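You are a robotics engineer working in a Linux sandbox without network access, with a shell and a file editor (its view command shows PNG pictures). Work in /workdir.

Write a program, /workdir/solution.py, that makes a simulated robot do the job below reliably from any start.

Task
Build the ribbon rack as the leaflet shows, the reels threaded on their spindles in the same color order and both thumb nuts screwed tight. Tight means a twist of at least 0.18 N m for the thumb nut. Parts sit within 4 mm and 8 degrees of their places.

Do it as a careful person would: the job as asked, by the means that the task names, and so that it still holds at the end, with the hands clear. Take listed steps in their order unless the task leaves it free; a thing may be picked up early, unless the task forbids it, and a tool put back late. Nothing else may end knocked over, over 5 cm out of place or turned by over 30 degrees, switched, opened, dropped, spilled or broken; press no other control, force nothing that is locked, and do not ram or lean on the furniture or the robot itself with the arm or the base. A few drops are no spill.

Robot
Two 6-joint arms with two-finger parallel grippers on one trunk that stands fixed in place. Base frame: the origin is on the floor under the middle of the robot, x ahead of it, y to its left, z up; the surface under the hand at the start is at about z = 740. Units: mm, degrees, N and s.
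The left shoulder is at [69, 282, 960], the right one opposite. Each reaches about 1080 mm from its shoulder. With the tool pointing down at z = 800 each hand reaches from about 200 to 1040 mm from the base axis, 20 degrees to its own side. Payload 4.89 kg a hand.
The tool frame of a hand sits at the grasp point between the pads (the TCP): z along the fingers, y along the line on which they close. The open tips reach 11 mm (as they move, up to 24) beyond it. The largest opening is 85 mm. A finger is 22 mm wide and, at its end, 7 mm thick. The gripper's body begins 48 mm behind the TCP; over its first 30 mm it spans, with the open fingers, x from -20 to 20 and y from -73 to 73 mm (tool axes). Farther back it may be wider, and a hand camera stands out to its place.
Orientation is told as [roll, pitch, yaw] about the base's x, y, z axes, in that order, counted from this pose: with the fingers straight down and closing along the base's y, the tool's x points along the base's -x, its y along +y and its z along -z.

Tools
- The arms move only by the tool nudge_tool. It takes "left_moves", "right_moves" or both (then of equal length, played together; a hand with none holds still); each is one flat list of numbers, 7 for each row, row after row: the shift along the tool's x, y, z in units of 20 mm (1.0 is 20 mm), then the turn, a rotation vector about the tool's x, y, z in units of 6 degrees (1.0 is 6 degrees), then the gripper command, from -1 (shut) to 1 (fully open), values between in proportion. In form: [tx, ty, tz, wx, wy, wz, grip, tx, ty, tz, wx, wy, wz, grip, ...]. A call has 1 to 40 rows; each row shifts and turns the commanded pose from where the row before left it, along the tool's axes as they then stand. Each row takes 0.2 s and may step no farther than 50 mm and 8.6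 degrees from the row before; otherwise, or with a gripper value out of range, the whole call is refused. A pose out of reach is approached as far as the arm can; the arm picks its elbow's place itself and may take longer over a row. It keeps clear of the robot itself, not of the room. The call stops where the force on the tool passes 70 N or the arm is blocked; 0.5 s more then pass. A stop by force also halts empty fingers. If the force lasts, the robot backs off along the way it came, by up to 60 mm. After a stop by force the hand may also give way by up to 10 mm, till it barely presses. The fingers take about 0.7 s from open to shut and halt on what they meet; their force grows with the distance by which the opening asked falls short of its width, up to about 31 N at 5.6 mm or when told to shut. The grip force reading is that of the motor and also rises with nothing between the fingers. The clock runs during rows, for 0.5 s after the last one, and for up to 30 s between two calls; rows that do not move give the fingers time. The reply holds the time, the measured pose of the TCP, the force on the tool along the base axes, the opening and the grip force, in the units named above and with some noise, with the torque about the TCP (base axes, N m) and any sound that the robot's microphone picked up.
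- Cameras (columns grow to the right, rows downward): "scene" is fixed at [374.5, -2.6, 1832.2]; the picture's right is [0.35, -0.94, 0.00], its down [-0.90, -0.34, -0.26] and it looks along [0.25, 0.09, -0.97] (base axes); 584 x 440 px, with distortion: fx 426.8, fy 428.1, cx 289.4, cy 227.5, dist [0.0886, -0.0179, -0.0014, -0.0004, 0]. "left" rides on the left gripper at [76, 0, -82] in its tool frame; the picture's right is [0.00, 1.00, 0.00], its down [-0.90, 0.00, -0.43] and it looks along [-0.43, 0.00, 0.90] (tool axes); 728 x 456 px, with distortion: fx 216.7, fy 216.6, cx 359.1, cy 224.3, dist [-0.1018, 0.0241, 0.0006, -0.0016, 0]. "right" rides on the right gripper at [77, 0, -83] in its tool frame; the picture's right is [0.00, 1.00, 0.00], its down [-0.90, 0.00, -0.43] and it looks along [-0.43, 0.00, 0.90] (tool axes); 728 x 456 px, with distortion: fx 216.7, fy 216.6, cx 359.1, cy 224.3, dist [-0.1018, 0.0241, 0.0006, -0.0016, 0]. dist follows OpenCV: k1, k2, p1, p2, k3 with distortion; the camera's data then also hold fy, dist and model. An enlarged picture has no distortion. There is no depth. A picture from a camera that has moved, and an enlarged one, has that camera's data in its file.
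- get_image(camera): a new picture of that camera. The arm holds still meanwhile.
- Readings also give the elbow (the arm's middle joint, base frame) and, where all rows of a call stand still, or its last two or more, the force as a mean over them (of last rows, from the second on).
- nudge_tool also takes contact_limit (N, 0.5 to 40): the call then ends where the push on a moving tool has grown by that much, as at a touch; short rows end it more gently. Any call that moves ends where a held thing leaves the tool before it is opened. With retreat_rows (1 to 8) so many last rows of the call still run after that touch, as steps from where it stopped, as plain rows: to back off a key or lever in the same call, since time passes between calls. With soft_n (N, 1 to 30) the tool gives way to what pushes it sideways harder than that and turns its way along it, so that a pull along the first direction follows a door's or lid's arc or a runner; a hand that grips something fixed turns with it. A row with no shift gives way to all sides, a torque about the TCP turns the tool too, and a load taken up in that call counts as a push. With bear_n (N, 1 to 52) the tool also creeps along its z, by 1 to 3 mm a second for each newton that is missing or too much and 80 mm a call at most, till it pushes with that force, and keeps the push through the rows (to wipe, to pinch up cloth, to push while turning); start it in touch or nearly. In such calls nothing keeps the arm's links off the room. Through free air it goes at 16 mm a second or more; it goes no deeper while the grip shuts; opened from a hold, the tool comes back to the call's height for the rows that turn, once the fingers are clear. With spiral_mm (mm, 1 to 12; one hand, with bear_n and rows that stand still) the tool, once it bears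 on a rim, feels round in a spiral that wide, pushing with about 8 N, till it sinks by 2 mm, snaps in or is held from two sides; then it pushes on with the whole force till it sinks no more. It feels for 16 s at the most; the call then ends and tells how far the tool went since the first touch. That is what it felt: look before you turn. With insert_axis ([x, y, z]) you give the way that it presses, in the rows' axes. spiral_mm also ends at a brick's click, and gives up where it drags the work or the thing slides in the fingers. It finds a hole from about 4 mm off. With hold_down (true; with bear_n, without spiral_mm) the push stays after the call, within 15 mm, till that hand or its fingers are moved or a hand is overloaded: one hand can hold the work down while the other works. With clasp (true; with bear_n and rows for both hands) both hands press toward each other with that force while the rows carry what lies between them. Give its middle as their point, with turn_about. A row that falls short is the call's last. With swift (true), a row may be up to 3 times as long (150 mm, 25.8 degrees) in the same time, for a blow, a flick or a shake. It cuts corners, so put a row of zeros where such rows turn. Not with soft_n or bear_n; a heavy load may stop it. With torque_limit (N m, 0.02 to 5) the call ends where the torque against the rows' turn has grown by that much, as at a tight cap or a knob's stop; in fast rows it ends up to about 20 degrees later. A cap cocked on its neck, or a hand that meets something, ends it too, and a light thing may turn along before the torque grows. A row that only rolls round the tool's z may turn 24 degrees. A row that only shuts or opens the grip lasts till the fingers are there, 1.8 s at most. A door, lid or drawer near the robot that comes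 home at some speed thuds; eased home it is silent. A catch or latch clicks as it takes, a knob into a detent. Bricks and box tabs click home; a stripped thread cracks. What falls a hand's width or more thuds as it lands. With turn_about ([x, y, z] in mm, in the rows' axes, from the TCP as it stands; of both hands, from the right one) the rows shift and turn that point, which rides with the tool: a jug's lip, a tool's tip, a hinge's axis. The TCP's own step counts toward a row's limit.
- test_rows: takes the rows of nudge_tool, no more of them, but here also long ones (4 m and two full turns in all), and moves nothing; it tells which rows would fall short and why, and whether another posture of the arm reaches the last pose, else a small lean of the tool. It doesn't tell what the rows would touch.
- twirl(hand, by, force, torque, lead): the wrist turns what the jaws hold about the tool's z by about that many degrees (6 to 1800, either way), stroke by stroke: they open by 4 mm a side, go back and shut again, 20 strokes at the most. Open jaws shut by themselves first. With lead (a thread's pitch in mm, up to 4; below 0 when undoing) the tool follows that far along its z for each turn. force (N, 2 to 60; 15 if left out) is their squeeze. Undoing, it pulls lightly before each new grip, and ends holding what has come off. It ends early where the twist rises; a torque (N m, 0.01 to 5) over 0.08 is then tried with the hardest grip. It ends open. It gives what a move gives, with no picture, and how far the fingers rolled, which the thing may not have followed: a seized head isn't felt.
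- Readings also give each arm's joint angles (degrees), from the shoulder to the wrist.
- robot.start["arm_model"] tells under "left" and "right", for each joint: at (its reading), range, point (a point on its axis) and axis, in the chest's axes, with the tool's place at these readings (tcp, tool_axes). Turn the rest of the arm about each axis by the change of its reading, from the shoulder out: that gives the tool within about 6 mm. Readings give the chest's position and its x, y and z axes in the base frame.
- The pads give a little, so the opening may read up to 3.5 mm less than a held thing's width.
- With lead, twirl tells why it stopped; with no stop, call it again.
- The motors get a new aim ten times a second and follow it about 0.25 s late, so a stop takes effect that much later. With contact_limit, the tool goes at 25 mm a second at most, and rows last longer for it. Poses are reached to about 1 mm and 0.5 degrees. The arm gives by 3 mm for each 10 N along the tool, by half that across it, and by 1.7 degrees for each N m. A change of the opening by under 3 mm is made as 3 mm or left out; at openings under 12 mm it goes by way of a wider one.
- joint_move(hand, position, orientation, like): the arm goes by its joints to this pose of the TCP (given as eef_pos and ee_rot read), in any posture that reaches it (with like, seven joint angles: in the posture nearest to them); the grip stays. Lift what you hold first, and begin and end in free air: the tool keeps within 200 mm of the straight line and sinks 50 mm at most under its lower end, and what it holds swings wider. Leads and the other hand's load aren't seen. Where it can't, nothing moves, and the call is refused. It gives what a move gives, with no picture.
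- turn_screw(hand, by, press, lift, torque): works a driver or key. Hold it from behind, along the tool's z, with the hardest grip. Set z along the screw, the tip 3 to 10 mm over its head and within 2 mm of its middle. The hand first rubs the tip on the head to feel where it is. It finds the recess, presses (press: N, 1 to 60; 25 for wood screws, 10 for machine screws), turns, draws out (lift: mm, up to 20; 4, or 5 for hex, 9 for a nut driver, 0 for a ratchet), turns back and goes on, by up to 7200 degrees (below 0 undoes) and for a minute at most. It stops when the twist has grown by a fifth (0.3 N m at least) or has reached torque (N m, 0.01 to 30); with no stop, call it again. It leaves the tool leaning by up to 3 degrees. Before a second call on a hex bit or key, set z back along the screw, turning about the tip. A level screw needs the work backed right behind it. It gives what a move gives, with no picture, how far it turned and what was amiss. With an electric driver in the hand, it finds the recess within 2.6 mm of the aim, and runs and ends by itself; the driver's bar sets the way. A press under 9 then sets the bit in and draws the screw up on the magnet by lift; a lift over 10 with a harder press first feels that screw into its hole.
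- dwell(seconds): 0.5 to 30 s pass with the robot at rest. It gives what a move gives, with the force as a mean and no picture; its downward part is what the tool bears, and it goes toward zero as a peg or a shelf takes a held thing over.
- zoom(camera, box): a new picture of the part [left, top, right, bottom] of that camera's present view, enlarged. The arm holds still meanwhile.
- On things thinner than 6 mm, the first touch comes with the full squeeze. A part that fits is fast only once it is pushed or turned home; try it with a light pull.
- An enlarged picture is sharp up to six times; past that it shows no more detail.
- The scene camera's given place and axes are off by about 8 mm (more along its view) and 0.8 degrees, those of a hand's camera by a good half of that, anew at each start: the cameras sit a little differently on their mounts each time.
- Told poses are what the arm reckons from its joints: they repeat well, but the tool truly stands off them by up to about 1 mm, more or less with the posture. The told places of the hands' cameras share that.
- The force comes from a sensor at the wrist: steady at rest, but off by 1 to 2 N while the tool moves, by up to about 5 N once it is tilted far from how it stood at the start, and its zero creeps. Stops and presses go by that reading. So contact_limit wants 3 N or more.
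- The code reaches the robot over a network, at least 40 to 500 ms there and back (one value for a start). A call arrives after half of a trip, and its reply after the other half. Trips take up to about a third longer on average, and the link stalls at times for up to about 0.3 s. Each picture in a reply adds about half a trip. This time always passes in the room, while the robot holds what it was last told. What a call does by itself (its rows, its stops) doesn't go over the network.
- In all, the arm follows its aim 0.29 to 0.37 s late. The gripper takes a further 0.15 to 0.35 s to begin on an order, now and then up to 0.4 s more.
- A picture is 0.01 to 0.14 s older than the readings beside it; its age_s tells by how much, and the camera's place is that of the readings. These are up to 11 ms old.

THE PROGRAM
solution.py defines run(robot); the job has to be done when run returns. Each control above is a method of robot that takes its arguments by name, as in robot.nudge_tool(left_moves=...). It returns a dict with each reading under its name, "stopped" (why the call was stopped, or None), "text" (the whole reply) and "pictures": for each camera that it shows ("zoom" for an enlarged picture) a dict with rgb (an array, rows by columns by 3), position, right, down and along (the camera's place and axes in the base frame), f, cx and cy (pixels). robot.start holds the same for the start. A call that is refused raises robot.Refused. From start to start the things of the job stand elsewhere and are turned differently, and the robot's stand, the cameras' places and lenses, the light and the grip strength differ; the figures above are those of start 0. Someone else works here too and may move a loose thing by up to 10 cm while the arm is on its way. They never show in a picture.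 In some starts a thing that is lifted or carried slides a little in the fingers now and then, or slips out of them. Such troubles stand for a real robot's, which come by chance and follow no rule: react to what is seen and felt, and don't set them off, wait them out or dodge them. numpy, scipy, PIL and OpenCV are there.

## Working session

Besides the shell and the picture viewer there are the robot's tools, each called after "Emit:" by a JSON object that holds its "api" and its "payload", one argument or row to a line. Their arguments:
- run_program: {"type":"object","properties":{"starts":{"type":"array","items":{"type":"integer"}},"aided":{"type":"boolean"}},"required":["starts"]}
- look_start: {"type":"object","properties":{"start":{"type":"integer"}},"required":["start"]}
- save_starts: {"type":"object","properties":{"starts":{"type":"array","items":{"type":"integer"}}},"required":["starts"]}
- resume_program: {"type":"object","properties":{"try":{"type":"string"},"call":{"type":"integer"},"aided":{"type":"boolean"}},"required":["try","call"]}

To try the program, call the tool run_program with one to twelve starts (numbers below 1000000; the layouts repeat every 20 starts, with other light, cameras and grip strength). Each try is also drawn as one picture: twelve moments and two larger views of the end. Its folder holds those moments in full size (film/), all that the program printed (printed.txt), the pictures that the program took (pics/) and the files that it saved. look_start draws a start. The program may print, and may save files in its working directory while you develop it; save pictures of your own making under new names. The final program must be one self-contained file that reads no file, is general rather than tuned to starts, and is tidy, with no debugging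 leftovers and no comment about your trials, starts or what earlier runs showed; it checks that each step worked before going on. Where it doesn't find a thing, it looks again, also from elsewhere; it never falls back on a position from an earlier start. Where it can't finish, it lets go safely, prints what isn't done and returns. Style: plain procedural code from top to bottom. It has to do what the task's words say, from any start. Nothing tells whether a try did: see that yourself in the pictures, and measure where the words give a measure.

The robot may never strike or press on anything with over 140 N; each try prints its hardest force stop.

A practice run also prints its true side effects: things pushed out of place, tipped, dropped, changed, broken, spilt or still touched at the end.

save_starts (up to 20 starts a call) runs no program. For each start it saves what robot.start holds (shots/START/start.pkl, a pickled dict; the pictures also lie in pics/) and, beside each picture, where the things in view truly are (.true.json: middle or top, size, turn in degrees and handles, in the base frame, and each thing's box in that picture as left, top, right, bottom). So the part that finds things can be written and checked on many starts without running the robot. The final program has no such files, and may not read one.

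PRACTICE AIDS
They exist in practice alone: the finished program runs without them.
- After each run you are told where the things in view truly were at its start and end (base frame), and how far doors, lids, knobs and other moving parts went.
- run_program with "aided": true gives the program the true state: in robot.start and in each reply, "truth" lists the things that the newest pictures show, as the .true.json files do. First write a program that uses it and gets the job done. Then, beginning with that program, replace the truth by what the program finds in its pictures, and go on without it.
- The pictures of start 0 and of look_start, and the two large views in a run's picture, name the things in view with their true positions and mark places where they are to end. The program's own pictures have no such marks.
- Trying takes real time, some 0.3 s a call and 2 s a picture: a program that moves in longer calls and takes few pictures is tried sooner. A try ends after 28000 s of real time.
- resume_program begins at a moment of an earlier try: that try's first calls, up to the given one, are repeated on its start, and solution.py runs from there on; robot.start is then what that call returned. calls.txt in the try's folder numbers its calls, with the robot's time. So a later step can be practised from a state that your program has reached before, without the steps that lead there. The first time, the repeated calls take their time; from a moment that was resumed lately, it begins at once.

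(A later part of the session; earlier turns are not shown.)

```bash
cd /workdir && cat src/50_survey.py
```

```text
# ---------------------------------------------------------------- finding the things

def leanings(hand, point):
    """Ever larger turns about the point, that bring a hand over it toward its shoulder or off the wall."""
    outward = unit((point - world["shoulder"][hand]) * [1, 1, 0])
    return [about(point, lean * np.cross(way, (0, 0, 1))) for lean in range(0, 56, 4)
            for way in (outward, (0, -1, 0), unit(outward - (0, 1, 0)))]


def viewpoint(hand, point, away, yaw=0.0, pitch=0.0, slant=10.0, tilt=(0, 0, 0)):
    """A pose over all the things to look at the point from; it leans as far as the arm's reach asks."""
    for leaning in leanings(hand, point):
        for more in range(0, 200, 10):
            pose = leaning @ about(point, tilt) @ looking_at(point, away + more, yaw, pitch, slant)
            if pose[2, 3] > world["mat"] + 130:
                if reachable(hand, pose):
                    return pose
                break
    raise Setback(f"the {hand} hand cannot look at {np.round(point)}")


def park(hand):
    """Takes the hand out of the other one's way."""
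    goal = hand_pose((430, SIGN[hand] * 390, world["mat"] + 240))
    if distance(world["aim"][hand], goal) > 5:
        travel(hand, goal, world["mat"] + 170)


def seek_base(view, height, centre, size, yaws):
    """The best place (score, pose) for the base, which an uncalibrated camera may show well off its height."""
    hits = [hit for off in range(-24, 25, 8)
            for hit in search(view, SHAPES["base"], np.eye(4), height + off, centre, size, yaws)[:1]]
    return max(hits, key=lambda hit: hit[0], default=(0, None))


def spot_base():
    """The rough pose of the base, from the first pictures or else from new ones."""
    views, top = list(world["lens"].values()), world["mat"] + 22
    for place in (None, (650, 100), (650, -150), (500, 0), (800, 0), (650, 350), (650, -400)):
        if place:
            hand = "left" if place[1] >= 0 else "right"
            park(OTHER[hand])
            travel(hand, viewpoint(hand, (*place, world["mat"]), 400), world["mat"] + 240)
            views = [take_picture(hand)]
        yaws = np.arange(-180, 180, 3) if place else np.arange(-20, 21, 2)
        score, pose = max((seek_base(view, top, view["tool"][:2, 3] + (80, 0), 400, yaws) for view in views),
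                          key=lambda hit: hit[0])
        if score > (0.5 if place else 0.58):
            return shift(z=top - pose[2, 3]) @ pose
    raise Setback("the base is nowhere to be seen")


def calibrate(hand, base):
    """Finds how the hand's camera truly sits, from views of the base. Returns the base's pose."""
    shape = SHAPES["base"]
    corners = [corner for corner, _ in shape["lines"][:4]]
    world["correction"][hand] = np.eye(4)
    views, seen = [], []
    for away, yaw, pitch in ((330, 0, 8), (230, 0, -22), (240, -80, 20), (225, 0, 12), (240, 80, 20), (235, 80, -15)):
        travel(hand, viewpoint(hand, base[:3, 3], away, SIGN[hand] * yaw, pitch), base[2, 3] + 120)
        view = close_up(hand, apply(base, corners), 20)
        score, pose = seek_base(view, base[2, 3], base[:2, 3], 180, yaw_of(base) + np.arange(-4, 5))
        if score:
            pose, share = fit([view], shape, pose, (4, 4, 8, 0.5, 0.5, 1), 8)
            pose, share = fit([view], shape, pose, (2, 2, 2, 0.5, 0.5, 0.5), 3)
            if share > 0.7:
                views.append(view)
                seen.append(pose)
    if len(views) < 5:
        raise Setback(f"the {hand} camera did not see the base well")

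    def arrange(q):
        pose = base @ frame(q[6:9], (0, 0, q[9]))
        return [(view, shape, view["pose"] @ inverse(view["pose"] @ frame(q[:3], q[3:6])) @ pose) for view in views]

    def misfit(q):
        return np.ravel([apply(entry[2], corners) - apply(fitted, corners) for entry, fitted in zip(arrange(q), seen)])

    rough = least_squares(misfit, np.zeros(10)).x
    fine, hits = solve(lambda q: arrange(rough + q), [2, 2, 3, 0.4, 0.4, 0.4, 2, 2, 2, 0.5], 3)
    if np.concatenate(hits).mean() < 0.8:
        raise Setback(f"the views of the {hand} camera do not agree")
    q = rough + fine
    world["correction"][hand] = frame(q[:3], q[3:6])
    return base @ frame(q[6:9], (0, 0, q[9]))


def gap_to(shape, pose, points):
    """The distance from the nearest of the points to the shape's solids (below zero inside)."""
    points = apply(inverse(pose), points)
    beyond = [np.maximum(low - points, points - high) for low, high in shape["boxes"]]
    for axis, centre, radius, half in shape["rods"]:
        offset = points - centre
        beyond.append(np.stack([np.linalg.norm(np.delete(offset, axis, 1), axis=1) - radius,
                                np.abs(offset[:, axis]) - half], 1))
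    return min((np.linalg.norm(np.maximum(b, 0), axis=1) + np.minimum(b.max(1), 0)).min() for b in beyond)


def core_points(shape):
    """A few points well inside the shape's solids."""
    points = [low + k * (high - low) for low, high in shape["boxes"] for k in (0.3, 0.5, 0.7)]
    for axis, centre, radius, half in shape["rods"]:
        size = np.where(np.arange(3) == axis, half, radius)
        points += [centre + 0.6 * size * way for way in np.vstack([np.eye(3), -np.eye(3)])]
    return np.array(points)


def hull_points(shape):
    """The corners of boxes round the shape's solids."""
    boxes = list(shape["boxes"])
    for axis, centre, radius, half in shape["rods"] + [(*ring, 0) for ring in shape["rings"]]:
        size = np.where(np.arange(3) == axis, half, radius)
        boxes.append((centre - size, centre + size))
    return np.array([np.where(corner, low, high) for low, high in boxes for corner in np.ndindex(2, 2, 2)])


def rack_parts():
    """Shapes and poses of the base and of what is built onto it."""
    return [piece for kind, place, reels in [("base", np.eye(4), {}), *world["built"].values()]
            for piece in pieces(kind, world["base"] @ place, reels)]


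def pieces(kind, pose, reels):
    """Shapes and poses of a part and of the reels (colour: the x of its middle) that hang on it."""
    return [(SHAPES[kind], pose)] + [(SHAPES["reel"], shift(z=-1.5) @ pose @ shift(x + 11) @ spin(y=90))
                                     for x in reels.values()]


def held_parts(*hands):
    """Shapes and poses of what these hands hold."""
    return [piece for hand, part in world["held"].items() if part and hand in hands
            for piece in pieces(part["kind"], read_pose(hand) @ part["grip"], part["reels"])]


def threaded():
    """The colours of the reels that hang on a spindle, in the rack or in a hand."""
    loads = [reels for _, _, reels in world["built"].values()]
    loads += [part["reels"] for part in world["held"].values() if part]
    return [colour for reels in loads for colour in reels]


def over_base(point):
    return gap_to(SHAPES["base"], world["base"], [(*point[:2], world["base"][2, 3])]) < 15


def on_rack(point):
    return over_base(point) and point[2] > world["base"][2, 3]


def in_rack(points, depth):
    """Whether any of the points lies that deep inside a part of the rack."""
    return any(gap_to(shape, place, points) < -depth for shape, place in rack_parts())


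def outside_rack(kind, pose):
    """Whether such a part could be at this pose without being built in or set on a stud, or inside another."""
    taken = [place for shape, place in rack_parts() if shape is SHAPES[kind]]
    if kind == "nut" and pose[2, 2] > 0.98:
        taken += [world["base"] @ place for _, place in world["started"].values()]
    return not in_rack(apply(pose, core_points(SHAPES[kind])), 2) and all(distance(at, pose) > 15 for at in taken)


def in_holder(thing):
    """Whether a thing stands in the holder that it came in."""
    pose = thing["pose"]
    return (thing["kind"] in HOLDERS and pose[2, 2] > 0.9 and pose[2, 3] > world["mat"] + 13
            and distance(pose, world["base"]) > 130)


def ribbon_misfit(views, pose):
    """How far a reel's ring is from each ribbon colour, by the light it takes from the reel's least glaring white."""
    seen = [(colour_at(view, pose, circle(10.5)), colour_at(view, pose, circle(20))) for view in views]
    seen = [pair for pair in seen if pair[0] is not None and pair[1] is not None]
    if not seen:
        return None
    white, ring = min(seen, key=lambda pair: max(pair[0].max(), 235))
    taken = 1 - (ring + 1) / (white + 1)
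    return {name: np.hypot(np.linalg.norm(unit(taken) - unit(1 - np.array(colour))),
                           0.4 * (np.linalg.norm(taken) - np.linalg.norm(1 - np.array(colour))))
            for name, colour in RIBBONS.items()}


def looks_like(kind, view, pose):
    """Whether the colours at this pose suit such a part, or are too washed out to tell."""
    along = np.linspace(-1, 1, 9)[:, None] * [1, 0, 0]
    body = core_points(SHAPES[kind])
    probes = {"reel": (circle(10.5), circle(20)), "hoop": (35 * along,) * 2,
              "nut": (circle(8.5, -4.7), circle(0.8, -14 * (pose[2, 2] < 0))),
              "spindle": (np.vstack([30 * along + (50, 0, 0), 30 * along - (50, 0, 0)]), 10 * along)}
    first, second = (colour_at(view, pose, points) for points in probes.get(kind, (body, body)))
    if first is None or second is None:
        return False
    if second.min() > WASHED_OUT or kind not in ("reel", "nut") and second.max() > 248:
        return True
    red, yellow = tint(view, first)
    if kind == "reel" and pose[2, 2] < 0.5:
        before, ribbon, after = (colour_at(view, shift(z=26) @ pose, 5 * along + (x, 0, -11)) for x in (-42, 0, 42))
        return all(beside is not None and np.abs(np.log((beside + 8) / (ribbon + 8))).max() > 0.25
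                   for beside in (before, after)) if ribbon is not None else False
    if kind == "reel":
        return (first / (second + 1)).max() > 1.06
    if kind == "nut":
        return red + yellow > 0.7 or (abs(pose[2, 2]) > 0.5 and first.sum() > 1.1 * second.sum())
    if kind == "spindle":
        return first[1] > 1.15 * second[1] and tint(view, second).sum() > 0.25
    if kind == "keeper":
        return red > 0.1 and red > 0.7 * yellow
    return red + yellow > (0.3 if kind == "hoop" else 0.15)


def shows_face(view, pose):
    """Whether the view shows a reel's face at this pose: a white ring all round inside a coloured one."""
    cosine = unit(apply(inverse(pose), view["pose"][:3, 3]) + (0, 0, 11))[2]
    white, ring = (sample(view, project(view, apply(pose, circle(radius, -22 * (cosine < 0))))[None])[0].min(1)
                   for radius in (10.5, 20))
    return abs(cosine) > 0.25 and np.percentile(white, 25) > 1.08 * np.percentile(ring, 75)


def over_mat(view, points):
    """The share of these points under which the view shows the mat's colour."""
    colours = sample(view, project(view, points * [1, 1, 0] + [0, 0, world["mat"]])[None])[0]
    return np.mean(tint(view, colours).sum(1) < 0.25)


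def in_own_axes(attitude, spread):
    """Turns a spread along some axes into one along the axes of a thing that has this attitude among them."""
    return np.sqrt(np.square(np.reshape(spread, (2, 3))) @ attitude[:3, :3] ** 2).ravel()


def settle(views, shape, pose, blockers):
    """Fits a shape that rests on the mat, on the table beside it or on something else, level or leaning.

    Returns the share of its outline that fits, less a doubt about odd ways to rest, its pose and that pose's spread."""
    hull = apply(pose, hull_points(shape)) - pose[:3, 3]
    on_mat = over_mat(views[0], pose[:3, 3] + hull + 9 * unit(hull * [1, 1, 0])) > 0.8
    sight, stereo = unit(pose[:3, 3] - views[0]["pose"][:3, 3]), len(views) > 1
    level, leaning, steep = (in_own_axes(spin(z=-yaw_of(pose)) @ pose, spread) for spread in (LEVEL, LEANING, STEEP))
    trials = [(0, level, 0)] + [(8, level, 0.02), (4, leaning, 0.07)] * (stereo or not on_mat)
    trials += [(-3, leaning, 0.1), (-12, leaning, 0.1)] + [(sink, steep, 0.1) for sink in (-10, 8)] * stereo
    if 0.1 < abs(pose[2, 2]) < 0.9:
        trials = [(sink, leaning, 0.07) for sink in (0, 5, -5)]
    best = (0, None, None)
    for sink, spread, doubt in trials:
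        if best[0] < (0.88 if sink > 0 or stereo else 0.7) - doubt:
            fitted = frame(sight * sink / -sight[2]) @ pose
            if spread is steep:
                for reach in (14, 8):
                    fitted, _ = fit(views, shape, fitted, steep, reach, blockers)
                spread = leaning
            fitted, share = fit(views, shape, fitted, spread, 4, blockers)
            best = max(best, (share - doubt, fitted, spread), key=lambda trial: trial[0])
    for _ in range(2 * (stereo and best[0] > 0.5 and (best[2] is leaning or best[0] < 0.8))):
        fitted, share = fit(views, shape, best[1], 2 * leaning, 4, blockers)
        best = max(best, (share - 0.07, fitted, leaning), key=lambda trial: trial[0])
    return best


def out_of_sight(view, shape, pose):
    """The share of a shape's outline that lies behind the rack or outside the view."""
    points = apply(pose, outline(shape, apply(inverse(pose), view["pose"][:3, 3]), 3.0)[0])
    return np.mean(behind(view, points, rack_parts(), 0.8) | ~in_picture(view, project(view, points), 3))


def candidates(view, kind, stance, floor, centre, size):
    """The likeliest places (score, pose) of such a part in this stance on a floor, within the square."""
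    attitude, height, band, yaws = stance
    shape = SHAPES[kind]
    count = 1 if band < 2 else int(np.ceil(size / 60))
    steps = (2 * np.arange(count) + 1 - count) * size / count
    hits = [hit for x in steps for y in steps for hit in search(
        view, shape, attitude, floor + height, centre[:2] + (x, y), size / count + 30 * (count > 1), yaws, band)]
    hits = [(score, pose) for score, pose in sorted(hits, key=lambda hit: -hit[0])
            if score > 0.4 and looks_like(kind, view, pose) and outside_rack(kind, pose)
            and (floor == world["mat"] or over_base(apply(pose, core_points(shape).mean(0))))]
    return [hit for hit in hits if hit[0] > 0.5 * hits[0][0]][:10 if kind == "reel" and band < 2 else 4]


def detect(views, kind, centre, size, as_delivered=False):
    """The things of this kind that the views show within the square around the centre, the surest first."""
    view, base, found = views[0], world["base"][:3, 3], []
    areas = [(world["mat"], centre, size)]
    if not as_delivered and np.abs(centre[:2] - base[:2]).max() < size + 80:
        floors = (base[2], base[2] + RACK_HEIGHT) if world["built"] else (base[2],)
        areas += [(floor, centre, size) if size < 130 else (floor, base, 130) for floor in floors]
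    for stance in STANCES[kind][:1 if as_delivered else None]:
        for score, pose in (hit for area in areas for hit in candidates(view, kind, stance, *area)):
            share, pose, spread = settle(views, SHAPES[kind], pose, rack_parts())
            if share < 0.35 or not outside_rack(kind, pose):
                continue
            faced = kind == "reel" and any(shows_face(each, pose) for each in views)
            share += 0.12 * faced - 0.6 * max(out_of_sight(view, SHAPES[kind], pose) - 0.2, 0)
            if share > 0.47 and (faced or kind != "reel" or pose[2, 2] > 0.6):
                slant = np.hypot(*unit(pose[:3, 3] - view["pose"][:3, 3])[:2])
                found.append({"kind": kind, "pose": pose, "spread": spread, "share": share, "reels": {},
                              "score": (score + 3 * share) / 4 - 0.1 * slant, "views": views[:2 * len(views) - 2],
                              "misfit": ribbon_misfit(views, pose) if kind == "reel" and pose[2, 2] > 0.6 else None})
    return sorted(found, key=lambda thing: -thing["score"])


def overlap(thing, other):
    return any(gap_to(SHAPES[a["kind"]], a["pose"], apply(b["pose"], core_points(SHAPES[b["kind"]]))) < 2
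               for a, b in ((thing, other), (other, thing)))


def remember(found):
    """Adds things to those that lie about; one gives way to a surer one of its kind, or a much surer other one."""
    kept = []
    for thing in sorted(world["things"] + found, key=lambda thing: -thing["score"]):
        rivals = [other for other in kept if other["kind"] == thing["kind"] or other["score"] > thing["score"] + 0.12]
        if thing["score"] > 0.5 and not any(overlap(thing, other) for other in rivals):
            kept.append(thing)
    world["things"] = kept


def survey(hand, spot, kinds, as_delivered=False):
    """Looks down on this spot (from the base's middle) for things of these kinds."""
    point = world["base"][:3, 3] + (*spot, -22)
    make_room(hand, point)
    travel(hand, viewpoint(hand, point, 320, 0, 10), world["mat"] + 150)
    view = take_picture(hand)
    found = [thing for kind in kinds for thing in detect([view], kind, point + (-30, 0, 0), 250, as_delivered)]
    # Only a setback can have left a loose part on the rack.
    remember([thing for thing in found if world["retrying"] or not on_rack(middle_of(thing))])


def make_room(hand, point):
    """Sends the other hand aside if it is near the point."""
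    other = OTHER[hand]
    pose = world["aim"][other]
    short = 290 - SIGN[other] * (pose[1, 3] - point[1])
    if short > 0 and not world["held"][other]:
        park(other)
        pose = world["aim"][other]
        short = 290 - SIGN[other] * (pose[1, 3] - point[1])
    aside = [shift(y=SIGN[other] * way) @ pose for way in np.arange(short, 0, -20)]
    aside = [pose for pose in aside if reachable(other, pose)]
    if aside:
        move(other, aside[0], step=30)


def on_rim(thing):
    return thing["kind"] in ("reel", "nut") and abs(thing["pose"][2, 2]) < 0.71


def middle_of(thing):
    return apply(thing["pose"], hull_points(SHAPES[thing["kind"]]).mean(0))


def tries_at(thing):
    """How often a look at this thing's place has come to nothing since the last part was gripped."""
    return sum(np.linalg.norm(place - middle_of(thing)) < 20 for place in world["tried"])


def likeliest(kind, colour, least=0.0):
    """The known thing that most likely is the part asked for, or None; one that has fallen goes before its twin."""
    things = [thing for thing in world["things"] if thing["kind"] == kind and tries_at(thing) < 3]
    if colour:
        lying = [thing for thing in things if thing["misfit"]]
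        wanted = [name for name in RIBBONS if name not in threaded()]
        costs = np.array([[thing["misfit"][name] - thing["score"] for name in wanted] for thing in lying])
        pairs = zip(*linear_sum_assignment(costs.reshape(len(lying), len(wanted))))
        things = [lying[i] for i, j in pairs if wanted[j] == colour] or [t for t in things if not t["misfit"]]

    def promise(thing):
        fallen = any(np.linalg.norm(place - middle_of(thing)) < 130 for place in world["fallen"])
        return thing["score"] - 0.1 * on_rim(thing) - 0.08 * tries_at(thing) + 0.3 * (fallen and not in_holder(thing))

    return max((thing for thing in things if promise(thing) > least), key=promise, default=None)


def forget(thing):
    world["things"] = [other for other in world["things"] if other is not thing]


def examine(hand, thing):
    """A close look at a thing, from above and from across it, and from elsewhere on another try.

    Returns the thing as it is, or None if it is not there."""
    kind, along, tries = thing["kind"], thing["pose"][:3, 0], tries_at(thing)
    hull = apply(thing["pose"], hull_points(SHAPES[kind]))
    point, size = hull.mean(0), np.ptp(hull, axis=0).max()
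    heading = arm_state(hand, hand_pose(point))[0] + 40 * SIGN[hand] * (tries == 2)
    inward = np.sign(np.cross(along, (0, 0, 1)) @ (np.array([0, 0.5 * world["shoulder"][hand][1], 0]) - point))
    forget(thing)
    world["tried"].append(point)
    make_room(hand, point)
    views = []
    for tilt in ((28, -20, 36)[tries] * inward * along, (0, 0, 0)):
        travel(hand, viewpoint(hand, point, 140 + 0.5 * size, heading, 8, 5, tilt), world["mat"] + 135)
        views.insert(0, close_up(hand, hull, 18 + 8 * tries))
    found = []
    for order in (views, views[::-1]):
        if not found or found[0]["share"] < 0.95:
            found += [other for other in detect(order, kind, point, 25 + 0.5 * size)
                      if other["share"] > 0.72 - 0.03 * tries and np.linalg.norm((middle_of(other) - point)[:2]) < 22]
            found = sorted(found, key=lambda other: -other["share"])[:1]
    if not found or on_rim(found[0]) and abs(found[0]["pose"][:3, 0] @ along) < 0.7:
        remember(found or detect([take_picture(hand)], kind, point, 150))
        return None
    if not on_rim(found[0]):
        world["tried"].pop()
    world["things"] = [other for other in world["things"] if not overlap(other, found[0])] + found
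    return found[0]


def room_at(points, spared):
    """The distance from these points to the nearest thing but the spared one."""
    parts = [(SHAPES[thing["kind"]], thing["pose"]) for thing in world["things"]
             if thing is not spared and thing["score"] > 0.65] + world["holders"] + rack_parts()
    low = points[points[:, 2] < max(world["mat"] + 115, points[0, 2] + 1)]
    return min([gap_to(*part, low) for part in parts if np.linalg.norm(part[1][:3, 3] - low[0]) < 250], default=99)


def locate(kind, colour, choose_hand):
    """Finds a part that lies ready to be gripped, and looks at it closely. Returns the hand that looked and it.

    It tries the places that it knows, then surveys the table spot by spot, and at last tries the doubtful places."""
    left_free = not world["held"]["left"]
    surveys = [(spot, 0.62, 3) for spot in SEARCH_SPOTS if left_free or spot[1] <= 200]
    for spot, least, looks in [(None, 0.5, 6), *surveys, (None, 0.35, 10)]:
        if spot:
            survey("left" if left_free and spot[1] > -60 else "right", spot, [kind])
        for _ in range(looks):
            known = likeliest(kind, colour, least)
            if not known:
                break
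            hand = choose_hand(middle_of(known))
            thing = examine(hand, known)
            if thing and on_rim(thing):
                lay_flat(hand, thing)
            elif thing and (not colour or thing is likeliest(kind, colour)):
                return hand, thing
    world["tried"] = []
    raise Setback(f"no {colour + ' ' if colour else ''}{kind} was found", weight=4)


def find_base(hand, yaw=0.0):
    """Measures the base anew, from above, with whatever the hand holds."""
    shape = SHAPES["base"]
    corners = [corner for corner, _ in shape["lines"][:4]]
    for _ in range(3):
        base = world["base"]
        point = apply(base, (-10, 0, 0))
        make_room(hand, point)
        pose = viewpoint(hand, point, 265, yaw_of(base) + yaw, 0, 2 if world["held"][hand] else 10)
        travel(hand, pose, world["mat"] + 185, step=30)
        view = close_up(hand, apply(base, corners), 12)
        blockers = rack_parts()[1:] + held_parts(hand)
        base, share = fit([view], shape, base, (2, 2, 0.7, 0, 0, 0.7), 5, blockers)
        if share > 0.72:
            world["base"] = base
            return view
        hits = search(take_picture(hand), shape, np.eye(4), base[2, 3], base[:2, 3], 290,
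                      yaw_of(base) + np.arange(-60, 61, 2))
        if hits:
            world["base"] = hits[0][1]
    raise Setback("the base cannot be made out")
```

```bash
cd /workdir && cat src/60_handling.py src/90_run.py
```

```text
# ---------------------------------------------------------------- picking and placing

def grip_pose(kind, roll, yaw, pitch, end=1):
    """The tool's pose in the frame of a part that it grips."""
    width, _, (x, y, z) = GRIPS[kind][roll]
    return frame((end * x, y, z), (roll, 0, 0)) @ hand_pose((0, 0, 0), yaw, pitch) @ shift(z=-tip_depth(width))


def gets_to(hand, places, grip):
    """Whether the hand can bring a part in this grip to one of the places, if there are any."""
    return not places or any(reachable(hand, place @ grip, shift(z=50) @ place @ grip) for place in places)


def spare_grips(kind, roll):
    """Grips (cost, pose) anywhere along a part and at any lean, good enough to move it to a free spot."""
    width, _, (_, y, z) = GRIPS[kind][roll]
    yaws = (0, 180) if kind in SPARE_SPOTS else range(0, 360, 30)
    leans = min(24, 500 / (width + 8)) * np.linspace(-1, 1, 5)
    grips = []
    for x, yaw, pitch, lean in product(SPARE_SPOTS.get(kind, [0]), yaws, (-20, 0, 20), leans):
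        tips = hand_pose((0, 0, (width / 2 + 10) * np.radians(abs(lean))), yaw, pitch) @ spin(x=lean)
        grips.append(((abs(x) + abs(pitch) + 2 * abs(lean)) / 20,
                      frame((x, y, z), (roll, 0, 0)) @ tips @ shift(z=-tip_depth(width))))
    return grips


def fingertips(pose, opening):
    return apply(pose, [(0, side * (opening / 2 + 4), tip_depth(opening)) for side in (-1, 1)])


def choose_grip(hand, thing, grips, opening):
    """Of the grips (cost, pose in the thing's frame) a handy one or None, and the room that the fingers have in it."""
    options, gripper = [(np.inf, None, -np.inf)], gripper_points(opening)
    for cost, grip in grips:
        pose = thing["pose"] @ grip
        if reachable(hand, pose, shift(z=60) @ pose):
            points, tips = apply(pose, gripper), fingertips(pose, opening)
            blocked = sum(np.linalg.norm(tips - tip, axis=1).min() < 12 for tip in world["blocked"])
            room = min(room_at(points, thing), 8) - 3 * blocked
            sunk = world["mat"] + 1 - points[:, 2].min()
            if sunk > 0:
                cost += 8 * over_mat(thing["views"][0], points[points[:, 2] < world["mat"] + 4]) + max(sunk - 8, 0)
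            cost += wrist_roll(hand, pose) / 60 + 6 * abs(pose[2, 1]) - room - 2 * min(room, 0)
            options.append((cost, grip, room))
    return min(options, key=lambda option: option[0])[1:]


def grasp(hand, thing, roll, grip, leeway=0.0):
    """Shuts the fingers on a thing and checks that they hold it; a round thing gets its x along the pads."""
    width, opening, _ = GRIPS[thing["kind"]][roll]
    set_opening(hand, 0)
    if not max(width - 4.5 - leeway, 1.5) < read_gap(hand) < width + 2.5 + leeway:
        set_opening(hand, opening)
        raise Setback(f"the fingers missed the {thing['kind']}")
    if not SHAPES[thing["kind"]]["free"][5]:
        grip = spin(z=-yaw_of(grip @ spin(y=180))) @ grip
    world["held"][hand] = dict(thing, roll=roll, grip=inverse(grip), gap=read_gap(hand), setbacks=0)


def pick(hand, thing, grips, roll=0):
    """Takes a thing that has been examined, and lifts it; one that is hemmed in is only moved to a free spot."""
    kind, shape = thing["kind"], SHAPES[thing["kind"]]
    width, opening, spot = GRIPS[kind][roll]
    thing["score"] -= 0.1
    grip, room = choose_grip(hand, thing, grips, opening)
    hemmed_in = room < -3 and not on_rim(thing) and (bool(world["blocked"]) or not in_holder(thing))
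    if hemmed_in:
        grip, _ = choose_grip(hand, thing, spare_grips(kind, roll), opening)
    if grip is None or in_rack(apply(thing["pose"] @ grip, gripper_points(opening)), 5):
        world["tried"].append(middle_of(thing))
        raise Setback(f"the {kind} is out of the {hand} hand's reach")
    up = (thing["pose"] @ spin(x=roll))[:3, 2]
    hull = apply(thing["pose"], hull_points(shape))
    depth = (hull @ up).max() - apply(thing["pose"], spot) @ up
    world["opening"][hand] = min(opening + 20 * (room > 3), 85)
    travel(hand, frame((depth + 24) * up) @ thing["pose"] @ grip, world["mat"] + 135)
    near = close_up(hand, hull, 6)
    blockers = rack_parts() + world["holders"] + pieces(kind, thing["pose"], thing["reels"])[1:]
    pose, _ = fit(thing["views"] + [near], shape, thing["pose"], thing["spread"], 4, blockers)
    if fit([near], shape, pose, (0.7, 0.7, 0.3, 0, 0, 0), 2, blockers)[1] < 0.5:
        raise Setback(f"the {kind} is no longer where it was")
    floor = np.clip(apply(pose, hull_points(shape))[:, 2].min(), world["mat"] - 8, world["mat"])
    sunk = floor + 0.8 - apply(pose @ grip, gripper_points(width))[:, 2].min()
    grip = inverse(pose) @ shift(z=max(sunk, 0)) @ pose @ grip
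    goal = world["aim"][hand] @ inverse(near["tool"]) @ pose @ grip
    world["opening"][hand] = opening
    move(hand, frame((depth + 8) * up) @ goal)
    short = feel(hand, goal, 6)
    if short > max(0.3 * depth, 2.5):
        world["blocked"] += list(fingertips(goal, opening))
        raise Setback(f"the fingers met something on the way to the {kind}")
    if short:
        move(hand, shift(z=1.2) @ world["aim"][hand])
    grasp(hand, dict(thing, pose=pose), roll, inverse(pose) @ read_pose(hand), 8 * hemmed_in)
    forget(thing)
    world.update(blocked=[], tried=[], fallen=[])
    if in_holder(thing):
        world["holders"].append((HOLDERS[kind], pose))
    move(hand, shift(z=30) @ world["aim"][hand], step=12)
    if hemmed_in:
        put_down(hand)
        raise Setback(f"the {kind} was hemmed in")


def fit_held(views, part, pose, spread, reach, blockers):
    """Fits a held part, and the reels that may slide along it; the other arm may place them a little differently.

    Returns the share that fits, the part's pose in each view, the reels and their shares."""
    free = np.flatnonzero(SHAPES[part["kind"]]["free"])
    foreign = [view["hand"] != views[0]["hand"] for view in views]

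    def unpack(q):
        six = np.zeros(6)
        six[free] = q[:len(free)]
        reels = {colour: x + slid for (colour, x), slid in zip(part["reels"].items(), q[len(free):])}
        return [shift(*q[-3:] * other) @ pose @ frame(six[:3], six[3:]) for other in foreign], reels

    def arrange(q):
        poses, reels = unpack(q)
        return [(view, *piece) for view, at in zip(views, poses) for piece in pieces(part["kind"], at, reels)]

    spreads = [*spread[free]] + [max(reach / 2, 1.5)] * len(part["reels"]) + [ARMS_APART] * 3 * any(foreign)
    q, hits = solve(arrange, spreads, reach, blockers)
    count = 1 + len(part["reels"])
    shares = {colour: np.concatenate(hits[k::count] + [[0.6]]).mean() for k, colour in enumerate(part["reels"], 1)}
    return (np.concatenate(hits).mean(), *unpack(q), shares)


def measure_held(hand, both=False):
    """Finds how the held part sits in the fingers now, with one camera or both.

    Returns the part's pose; with both cameras, as the other arm reckons it."""
    part = world["held"][hand]
    hull = np.vstack([apply(pose, hull_points(shape)) for shape, pose in held_parts(hand)])
    views = [close_up(camera, hull, 8) for camera in (hand, OTHER[hand])[:1 + both]]
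    tool, depth = views[0]["tool"], -GRIPS[part["kind"]][0][2][2]
    trials = [(0, 2, 0.15, 0), (0, 4, 1, 0.04), (0, 9, 3, 0.06)]
    trials += [(slid, 6, 2, 0.08) for slid in (*range(9, depth, 7), -9)]
    best = (0.55, None)
    for slid, reach, loose, doubt in trials[both:]:
        if best[0] < (0.94 if both else 0.88) - doubt:
            along, sway = 0.6 if part["kind"] == "spindle" else 2.5, 3 if part["kind"] == "hoop" else 0.7
            give = (along * loose, 1, 2.5 * loose, sway, 3 * loose, 1)
            share, *result = fit_held(views, part, tool @ shift(z=slid) @ part["grip"], in_own_axes(part["grip"], give),
                                      reach, views[0]["blockers"] + held_parts(OTHER[hand]))
            best = max(best, (share - doubt, (loose, *result)), key=lambda trial: trial[0])
    if not best[1]:
        raise Setback(f"the {part['kind']} cannot be made out in the fingers")
    loose, poses, _, part["seen"] = best[1]
    if part["kind"] == "reel":
        part["misfit"] = ribbon_misfit(views, poses[0])
    if loose >= 1:
        part["grip"] = inverse(tool) @ poses[0]
    return poses[-1]


def line_up(hand, target, tolerance, both=False):
    """Brings the held part to the target pose, by what the cameras show. Returns the pose that it has then."""
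    part = world["held"][hand]
    hull = hull_points(SHAPES[part["kind"]])
    move(hand, target @ inverse(part["grip"]), step=20, turn=7)
    for attempt in range(4):
        pose = measure_held(hand, both)
        error = apply(target, hull) - apply(pose, hull)
        if attempt == 3 or np.all(np.abs(error) < tolerance):
            return pose
        goal = target @ inverse(pose) @ world["aim"][hand]
        move(hand, shift(z=3) @ goal, goal, step=10)


def lower(hand, pose, seat, limit=5.0):
    """Lowers the held part from its pose till it rests. Returns how far over the seat it came to rest."""
    start = read_pose(hand)[2, 3]
    drop = pose[2, 3] - seat[2, 3]
    feel(hand, shift(z=-drop - 2.5) @ world["aim"][hand], limit, 1.3)
    return drop - (start - read_pose(hand)[2, 3])


def let_go(hand, rise=45.0):
    """Opens the fingers round the held part and draws them straight back."""
    part, world["held"][hand] = world["held"][hand], None
    set_opening(hand, GRIPS[part["kind"]][part["roll"]][1])
    move(hand, world["aim"][hand] @ shift(z=-rise), step=15)


def feel_round(hand, width):
    """Bears on the rim that the held part has caught on and feels round for the way in. Returns how far it sank."""
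    start = read_pose(hand)
    play(hand, [world["aim"][hand]] * 2, bear_n=4, spiral_mm=width, insert_axis=(-start[2, :3]).tolist())
    return start[2, 3] - read_pose(hand)[2, 3]


def insert(hand, seat, hover, tolerance=(0.7, 0.6, 1.5)):
    """Lowers the held part into its seat from so high above it, and feels round for the way in where it catches."""
    for width in (2, 3):
        high = lower(hand, line_up(hand, shift(z=hover) @ seat, tolerance), seat)
        if high >= 4:
            high -= feel_round(hand, width)
        if high < 4:
            return
        move(hand, shift(z=hover - high + 2) @ world["aim"][hand], step=10)
    raise Setback(f"the {world['held'][hand]['kind']} does not go home")


def carry(hand, target):
    """Carries the held part over the rack to above the target."""
    part = world["held"][hand]
    hang = read_pose(hand)[2, 3] - min(apply(pose, hull_points(shape))[:, 2].min() for shape, pose in held_parts(hand))
    make_room(hand, target[:3, 3])
    travel(hand, target @ inverse(part["grip"]), world["mat"] + 112 + max(hang, 25), step=30)


def ways_of(kind):
    return ANY_WAY if kind in ("nut", "reel") else EITHER_WAY


def facing(hand, place, turns):
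    """Of a place's equal attitudes (turns), the one that suits the hand with the part as it is held."""
    grip = inverse(world["held"][hand]["grip"])
    options = [place @ turn for turn in turns if gets_to(hand, [place @ turn], grip)]
    if not options:
        raise Setback(f"the {hand} hand does not reach the place")
    return min(options, key=lambda pose: wrist_roll(hand, pose @ grip))


def gauge(hand):
    """Measures the held part with both cameras, the other hand's looking at its flank."""
    other = OTHER[hand]
    pose = facing(hand, frame(world["base"][:3, 3] + (-120, 0, 135)), EITHER_WAY)
    carry(hand, pose)
    travel(other, viewpoint(other, pose[:3, 3], 290, 0, 8, 8, (-50 * SIGN[other], 0, 0)), world["mat"] + 200, step=30)
    measure_held(hand, both=True)
    park(other)


def put_down(hand):
    """Lays the held part on a free spot of the mat; one that stood on its rim is tilted, so that it settles flat."""
    part = world["held"][hand]
    attitude = hand_pose((0, 0, 0), 0, 40) @ part["grip"] if on_rim(part) else spin(x=-part["roll"])
    hull = np.vstack([apply(pose, hull_points(shape)) for shape, pose in pieces(part["kind"], attitude, part["reels"])])
    turns = [turn @ attitude for turn in ways_of(part["kind"])]

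    def merit(place):
        return (gets_to(hand, [place @ turn for turn in turns], inverse(part["grip"])),
                min(room_at(apply(place, np.vstack([hull, hull / 2])), None), 60))

    places = [frame(world["base"][:3, 3] + (x, SIGN[hand] * y, -22 - hull[:, 2].min()), (0, 0, yaw))
              for x, y, yaw in product(range(-130, 40, 20), range(190, 380, 20), range(0, 180, 30))]
    rest = facing(hand, max(places, key=merit), turns)
    carry(hand, shift(z=110) @ rest)
    feel(hand, shift(z=-12) @ rest @ inverse(part["grip"]), 5)
    let_go(hand)
    world["things"].append(dict(part, pose=rest, views=[], score=1.0))
    world["offered"].clear()


def lay_flat(hand, thing):
    """Takes a reel or a nut that stands on its rim across that rim, and lays it down, its top up if it can."""
    pose = thing["pose"]
    thing["pose"] = pose @ spin(z=np.degrees(np.arctan2(-pose[2, 0], pose[2, 1])))
    grips = [((pitch + abs(lean)) / 10, spin(z=lean) @ grip_pose(thing["kind"], -90, yaw, pitch))
             for yaw in (90, 270) for pitch in (-25, -12, 0) for lean in range(-24, 25, 12)]
    pick(hand, thing, [(cost + 4 * (thing["kind"] == "nut" and grip[2, 0] < 0), grip) for cost, grip in grips], -90)
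    put_down(hand)


# ---------------------------------------------------------------- the job

def back_off():
    """Takes both hands up, clear of the things."""
    for hand in ("right", "left"):
        if not world["held"][hand]:
            set_opening(hand, max(world["opening"][hand], 35))
        if hand in world["way out"]:
            move(hand, world["way out"].pop(hand), step=10)
        if world["aim"][hand][2, 3] < world["mat"] + 130:
            move(hand, at_height(hand, world["aim"][hand], world["mat"] + 135), step=15)


def persist(step, *arguments):
    """Does a step, and again after each setback while there is headway. Returns the last setback if it fails."""
    failures = []
    while True:
        world["retrying"] = bool(failures)
        try:
            if failures:
                back_off()
            for hand, part in world["held"].items():
                if part and (on_rim(part) or part["setbacks"] == 2 and part["kind"] != "spindle"):
                    put_down(hand)
            return step(*arguments)
        except Setback as setback:
            for part in filter(None, world["held"].values()):
                part["setbacks"] += 1
            failures += [len(threaded())] * setback.weight
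            if failures.count(failures[-1]) > PATIENCE:
                return setback


def clear_away():
    """Lays down what the hands still hold, and takes them away from the rack."""
    for hand in ("right", "left"):
        if world["held"][hand]:
            put_down(hand)
        park(hand)


def run(robot):
    """Does the leaflet's steps in their order; where one cannot be done, it lets go and tells what is left."""
    begin(robot)
    world.update({"mat": MAT_HEIGHT, "mat colour": {}, "things": [], "holders": [], "built": {}, "offered": {},
                  "started": {}, "blocked": [], "tried": [], "fallen": [], "way out": {},
                  "held": {hand: None for hand in HANDS}})
    steps = [("finding the kit", prepare),
             ("the right side", fit_side, "right"), ("the left side", fit_side, "left"),
             ("the back spindle", fit_spindle, "back"), ("the front spindle", fit_spindle, "front"),
             ("the right keeper strip", fit_keeper, "right"), ("the left keeper strip", fit_keeper, "left"),
             ("the right thumb nut", fit_nut, "right"), ("the left thumb nut", fit_nut, "left"),
             ("the guide hoop", fit_hoop)]
    for done, (_, *step) in enumerate(steps):
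        setback = persist(*step)
        if setback:
            print(f"Stopped, as {setback}. Not done: {', '.join(name for name, *_ in steps[done:])}.")
            persist(back_off)
            break
    else:
        print("The ribbon rack is built.")
    persist(clear_away)
```

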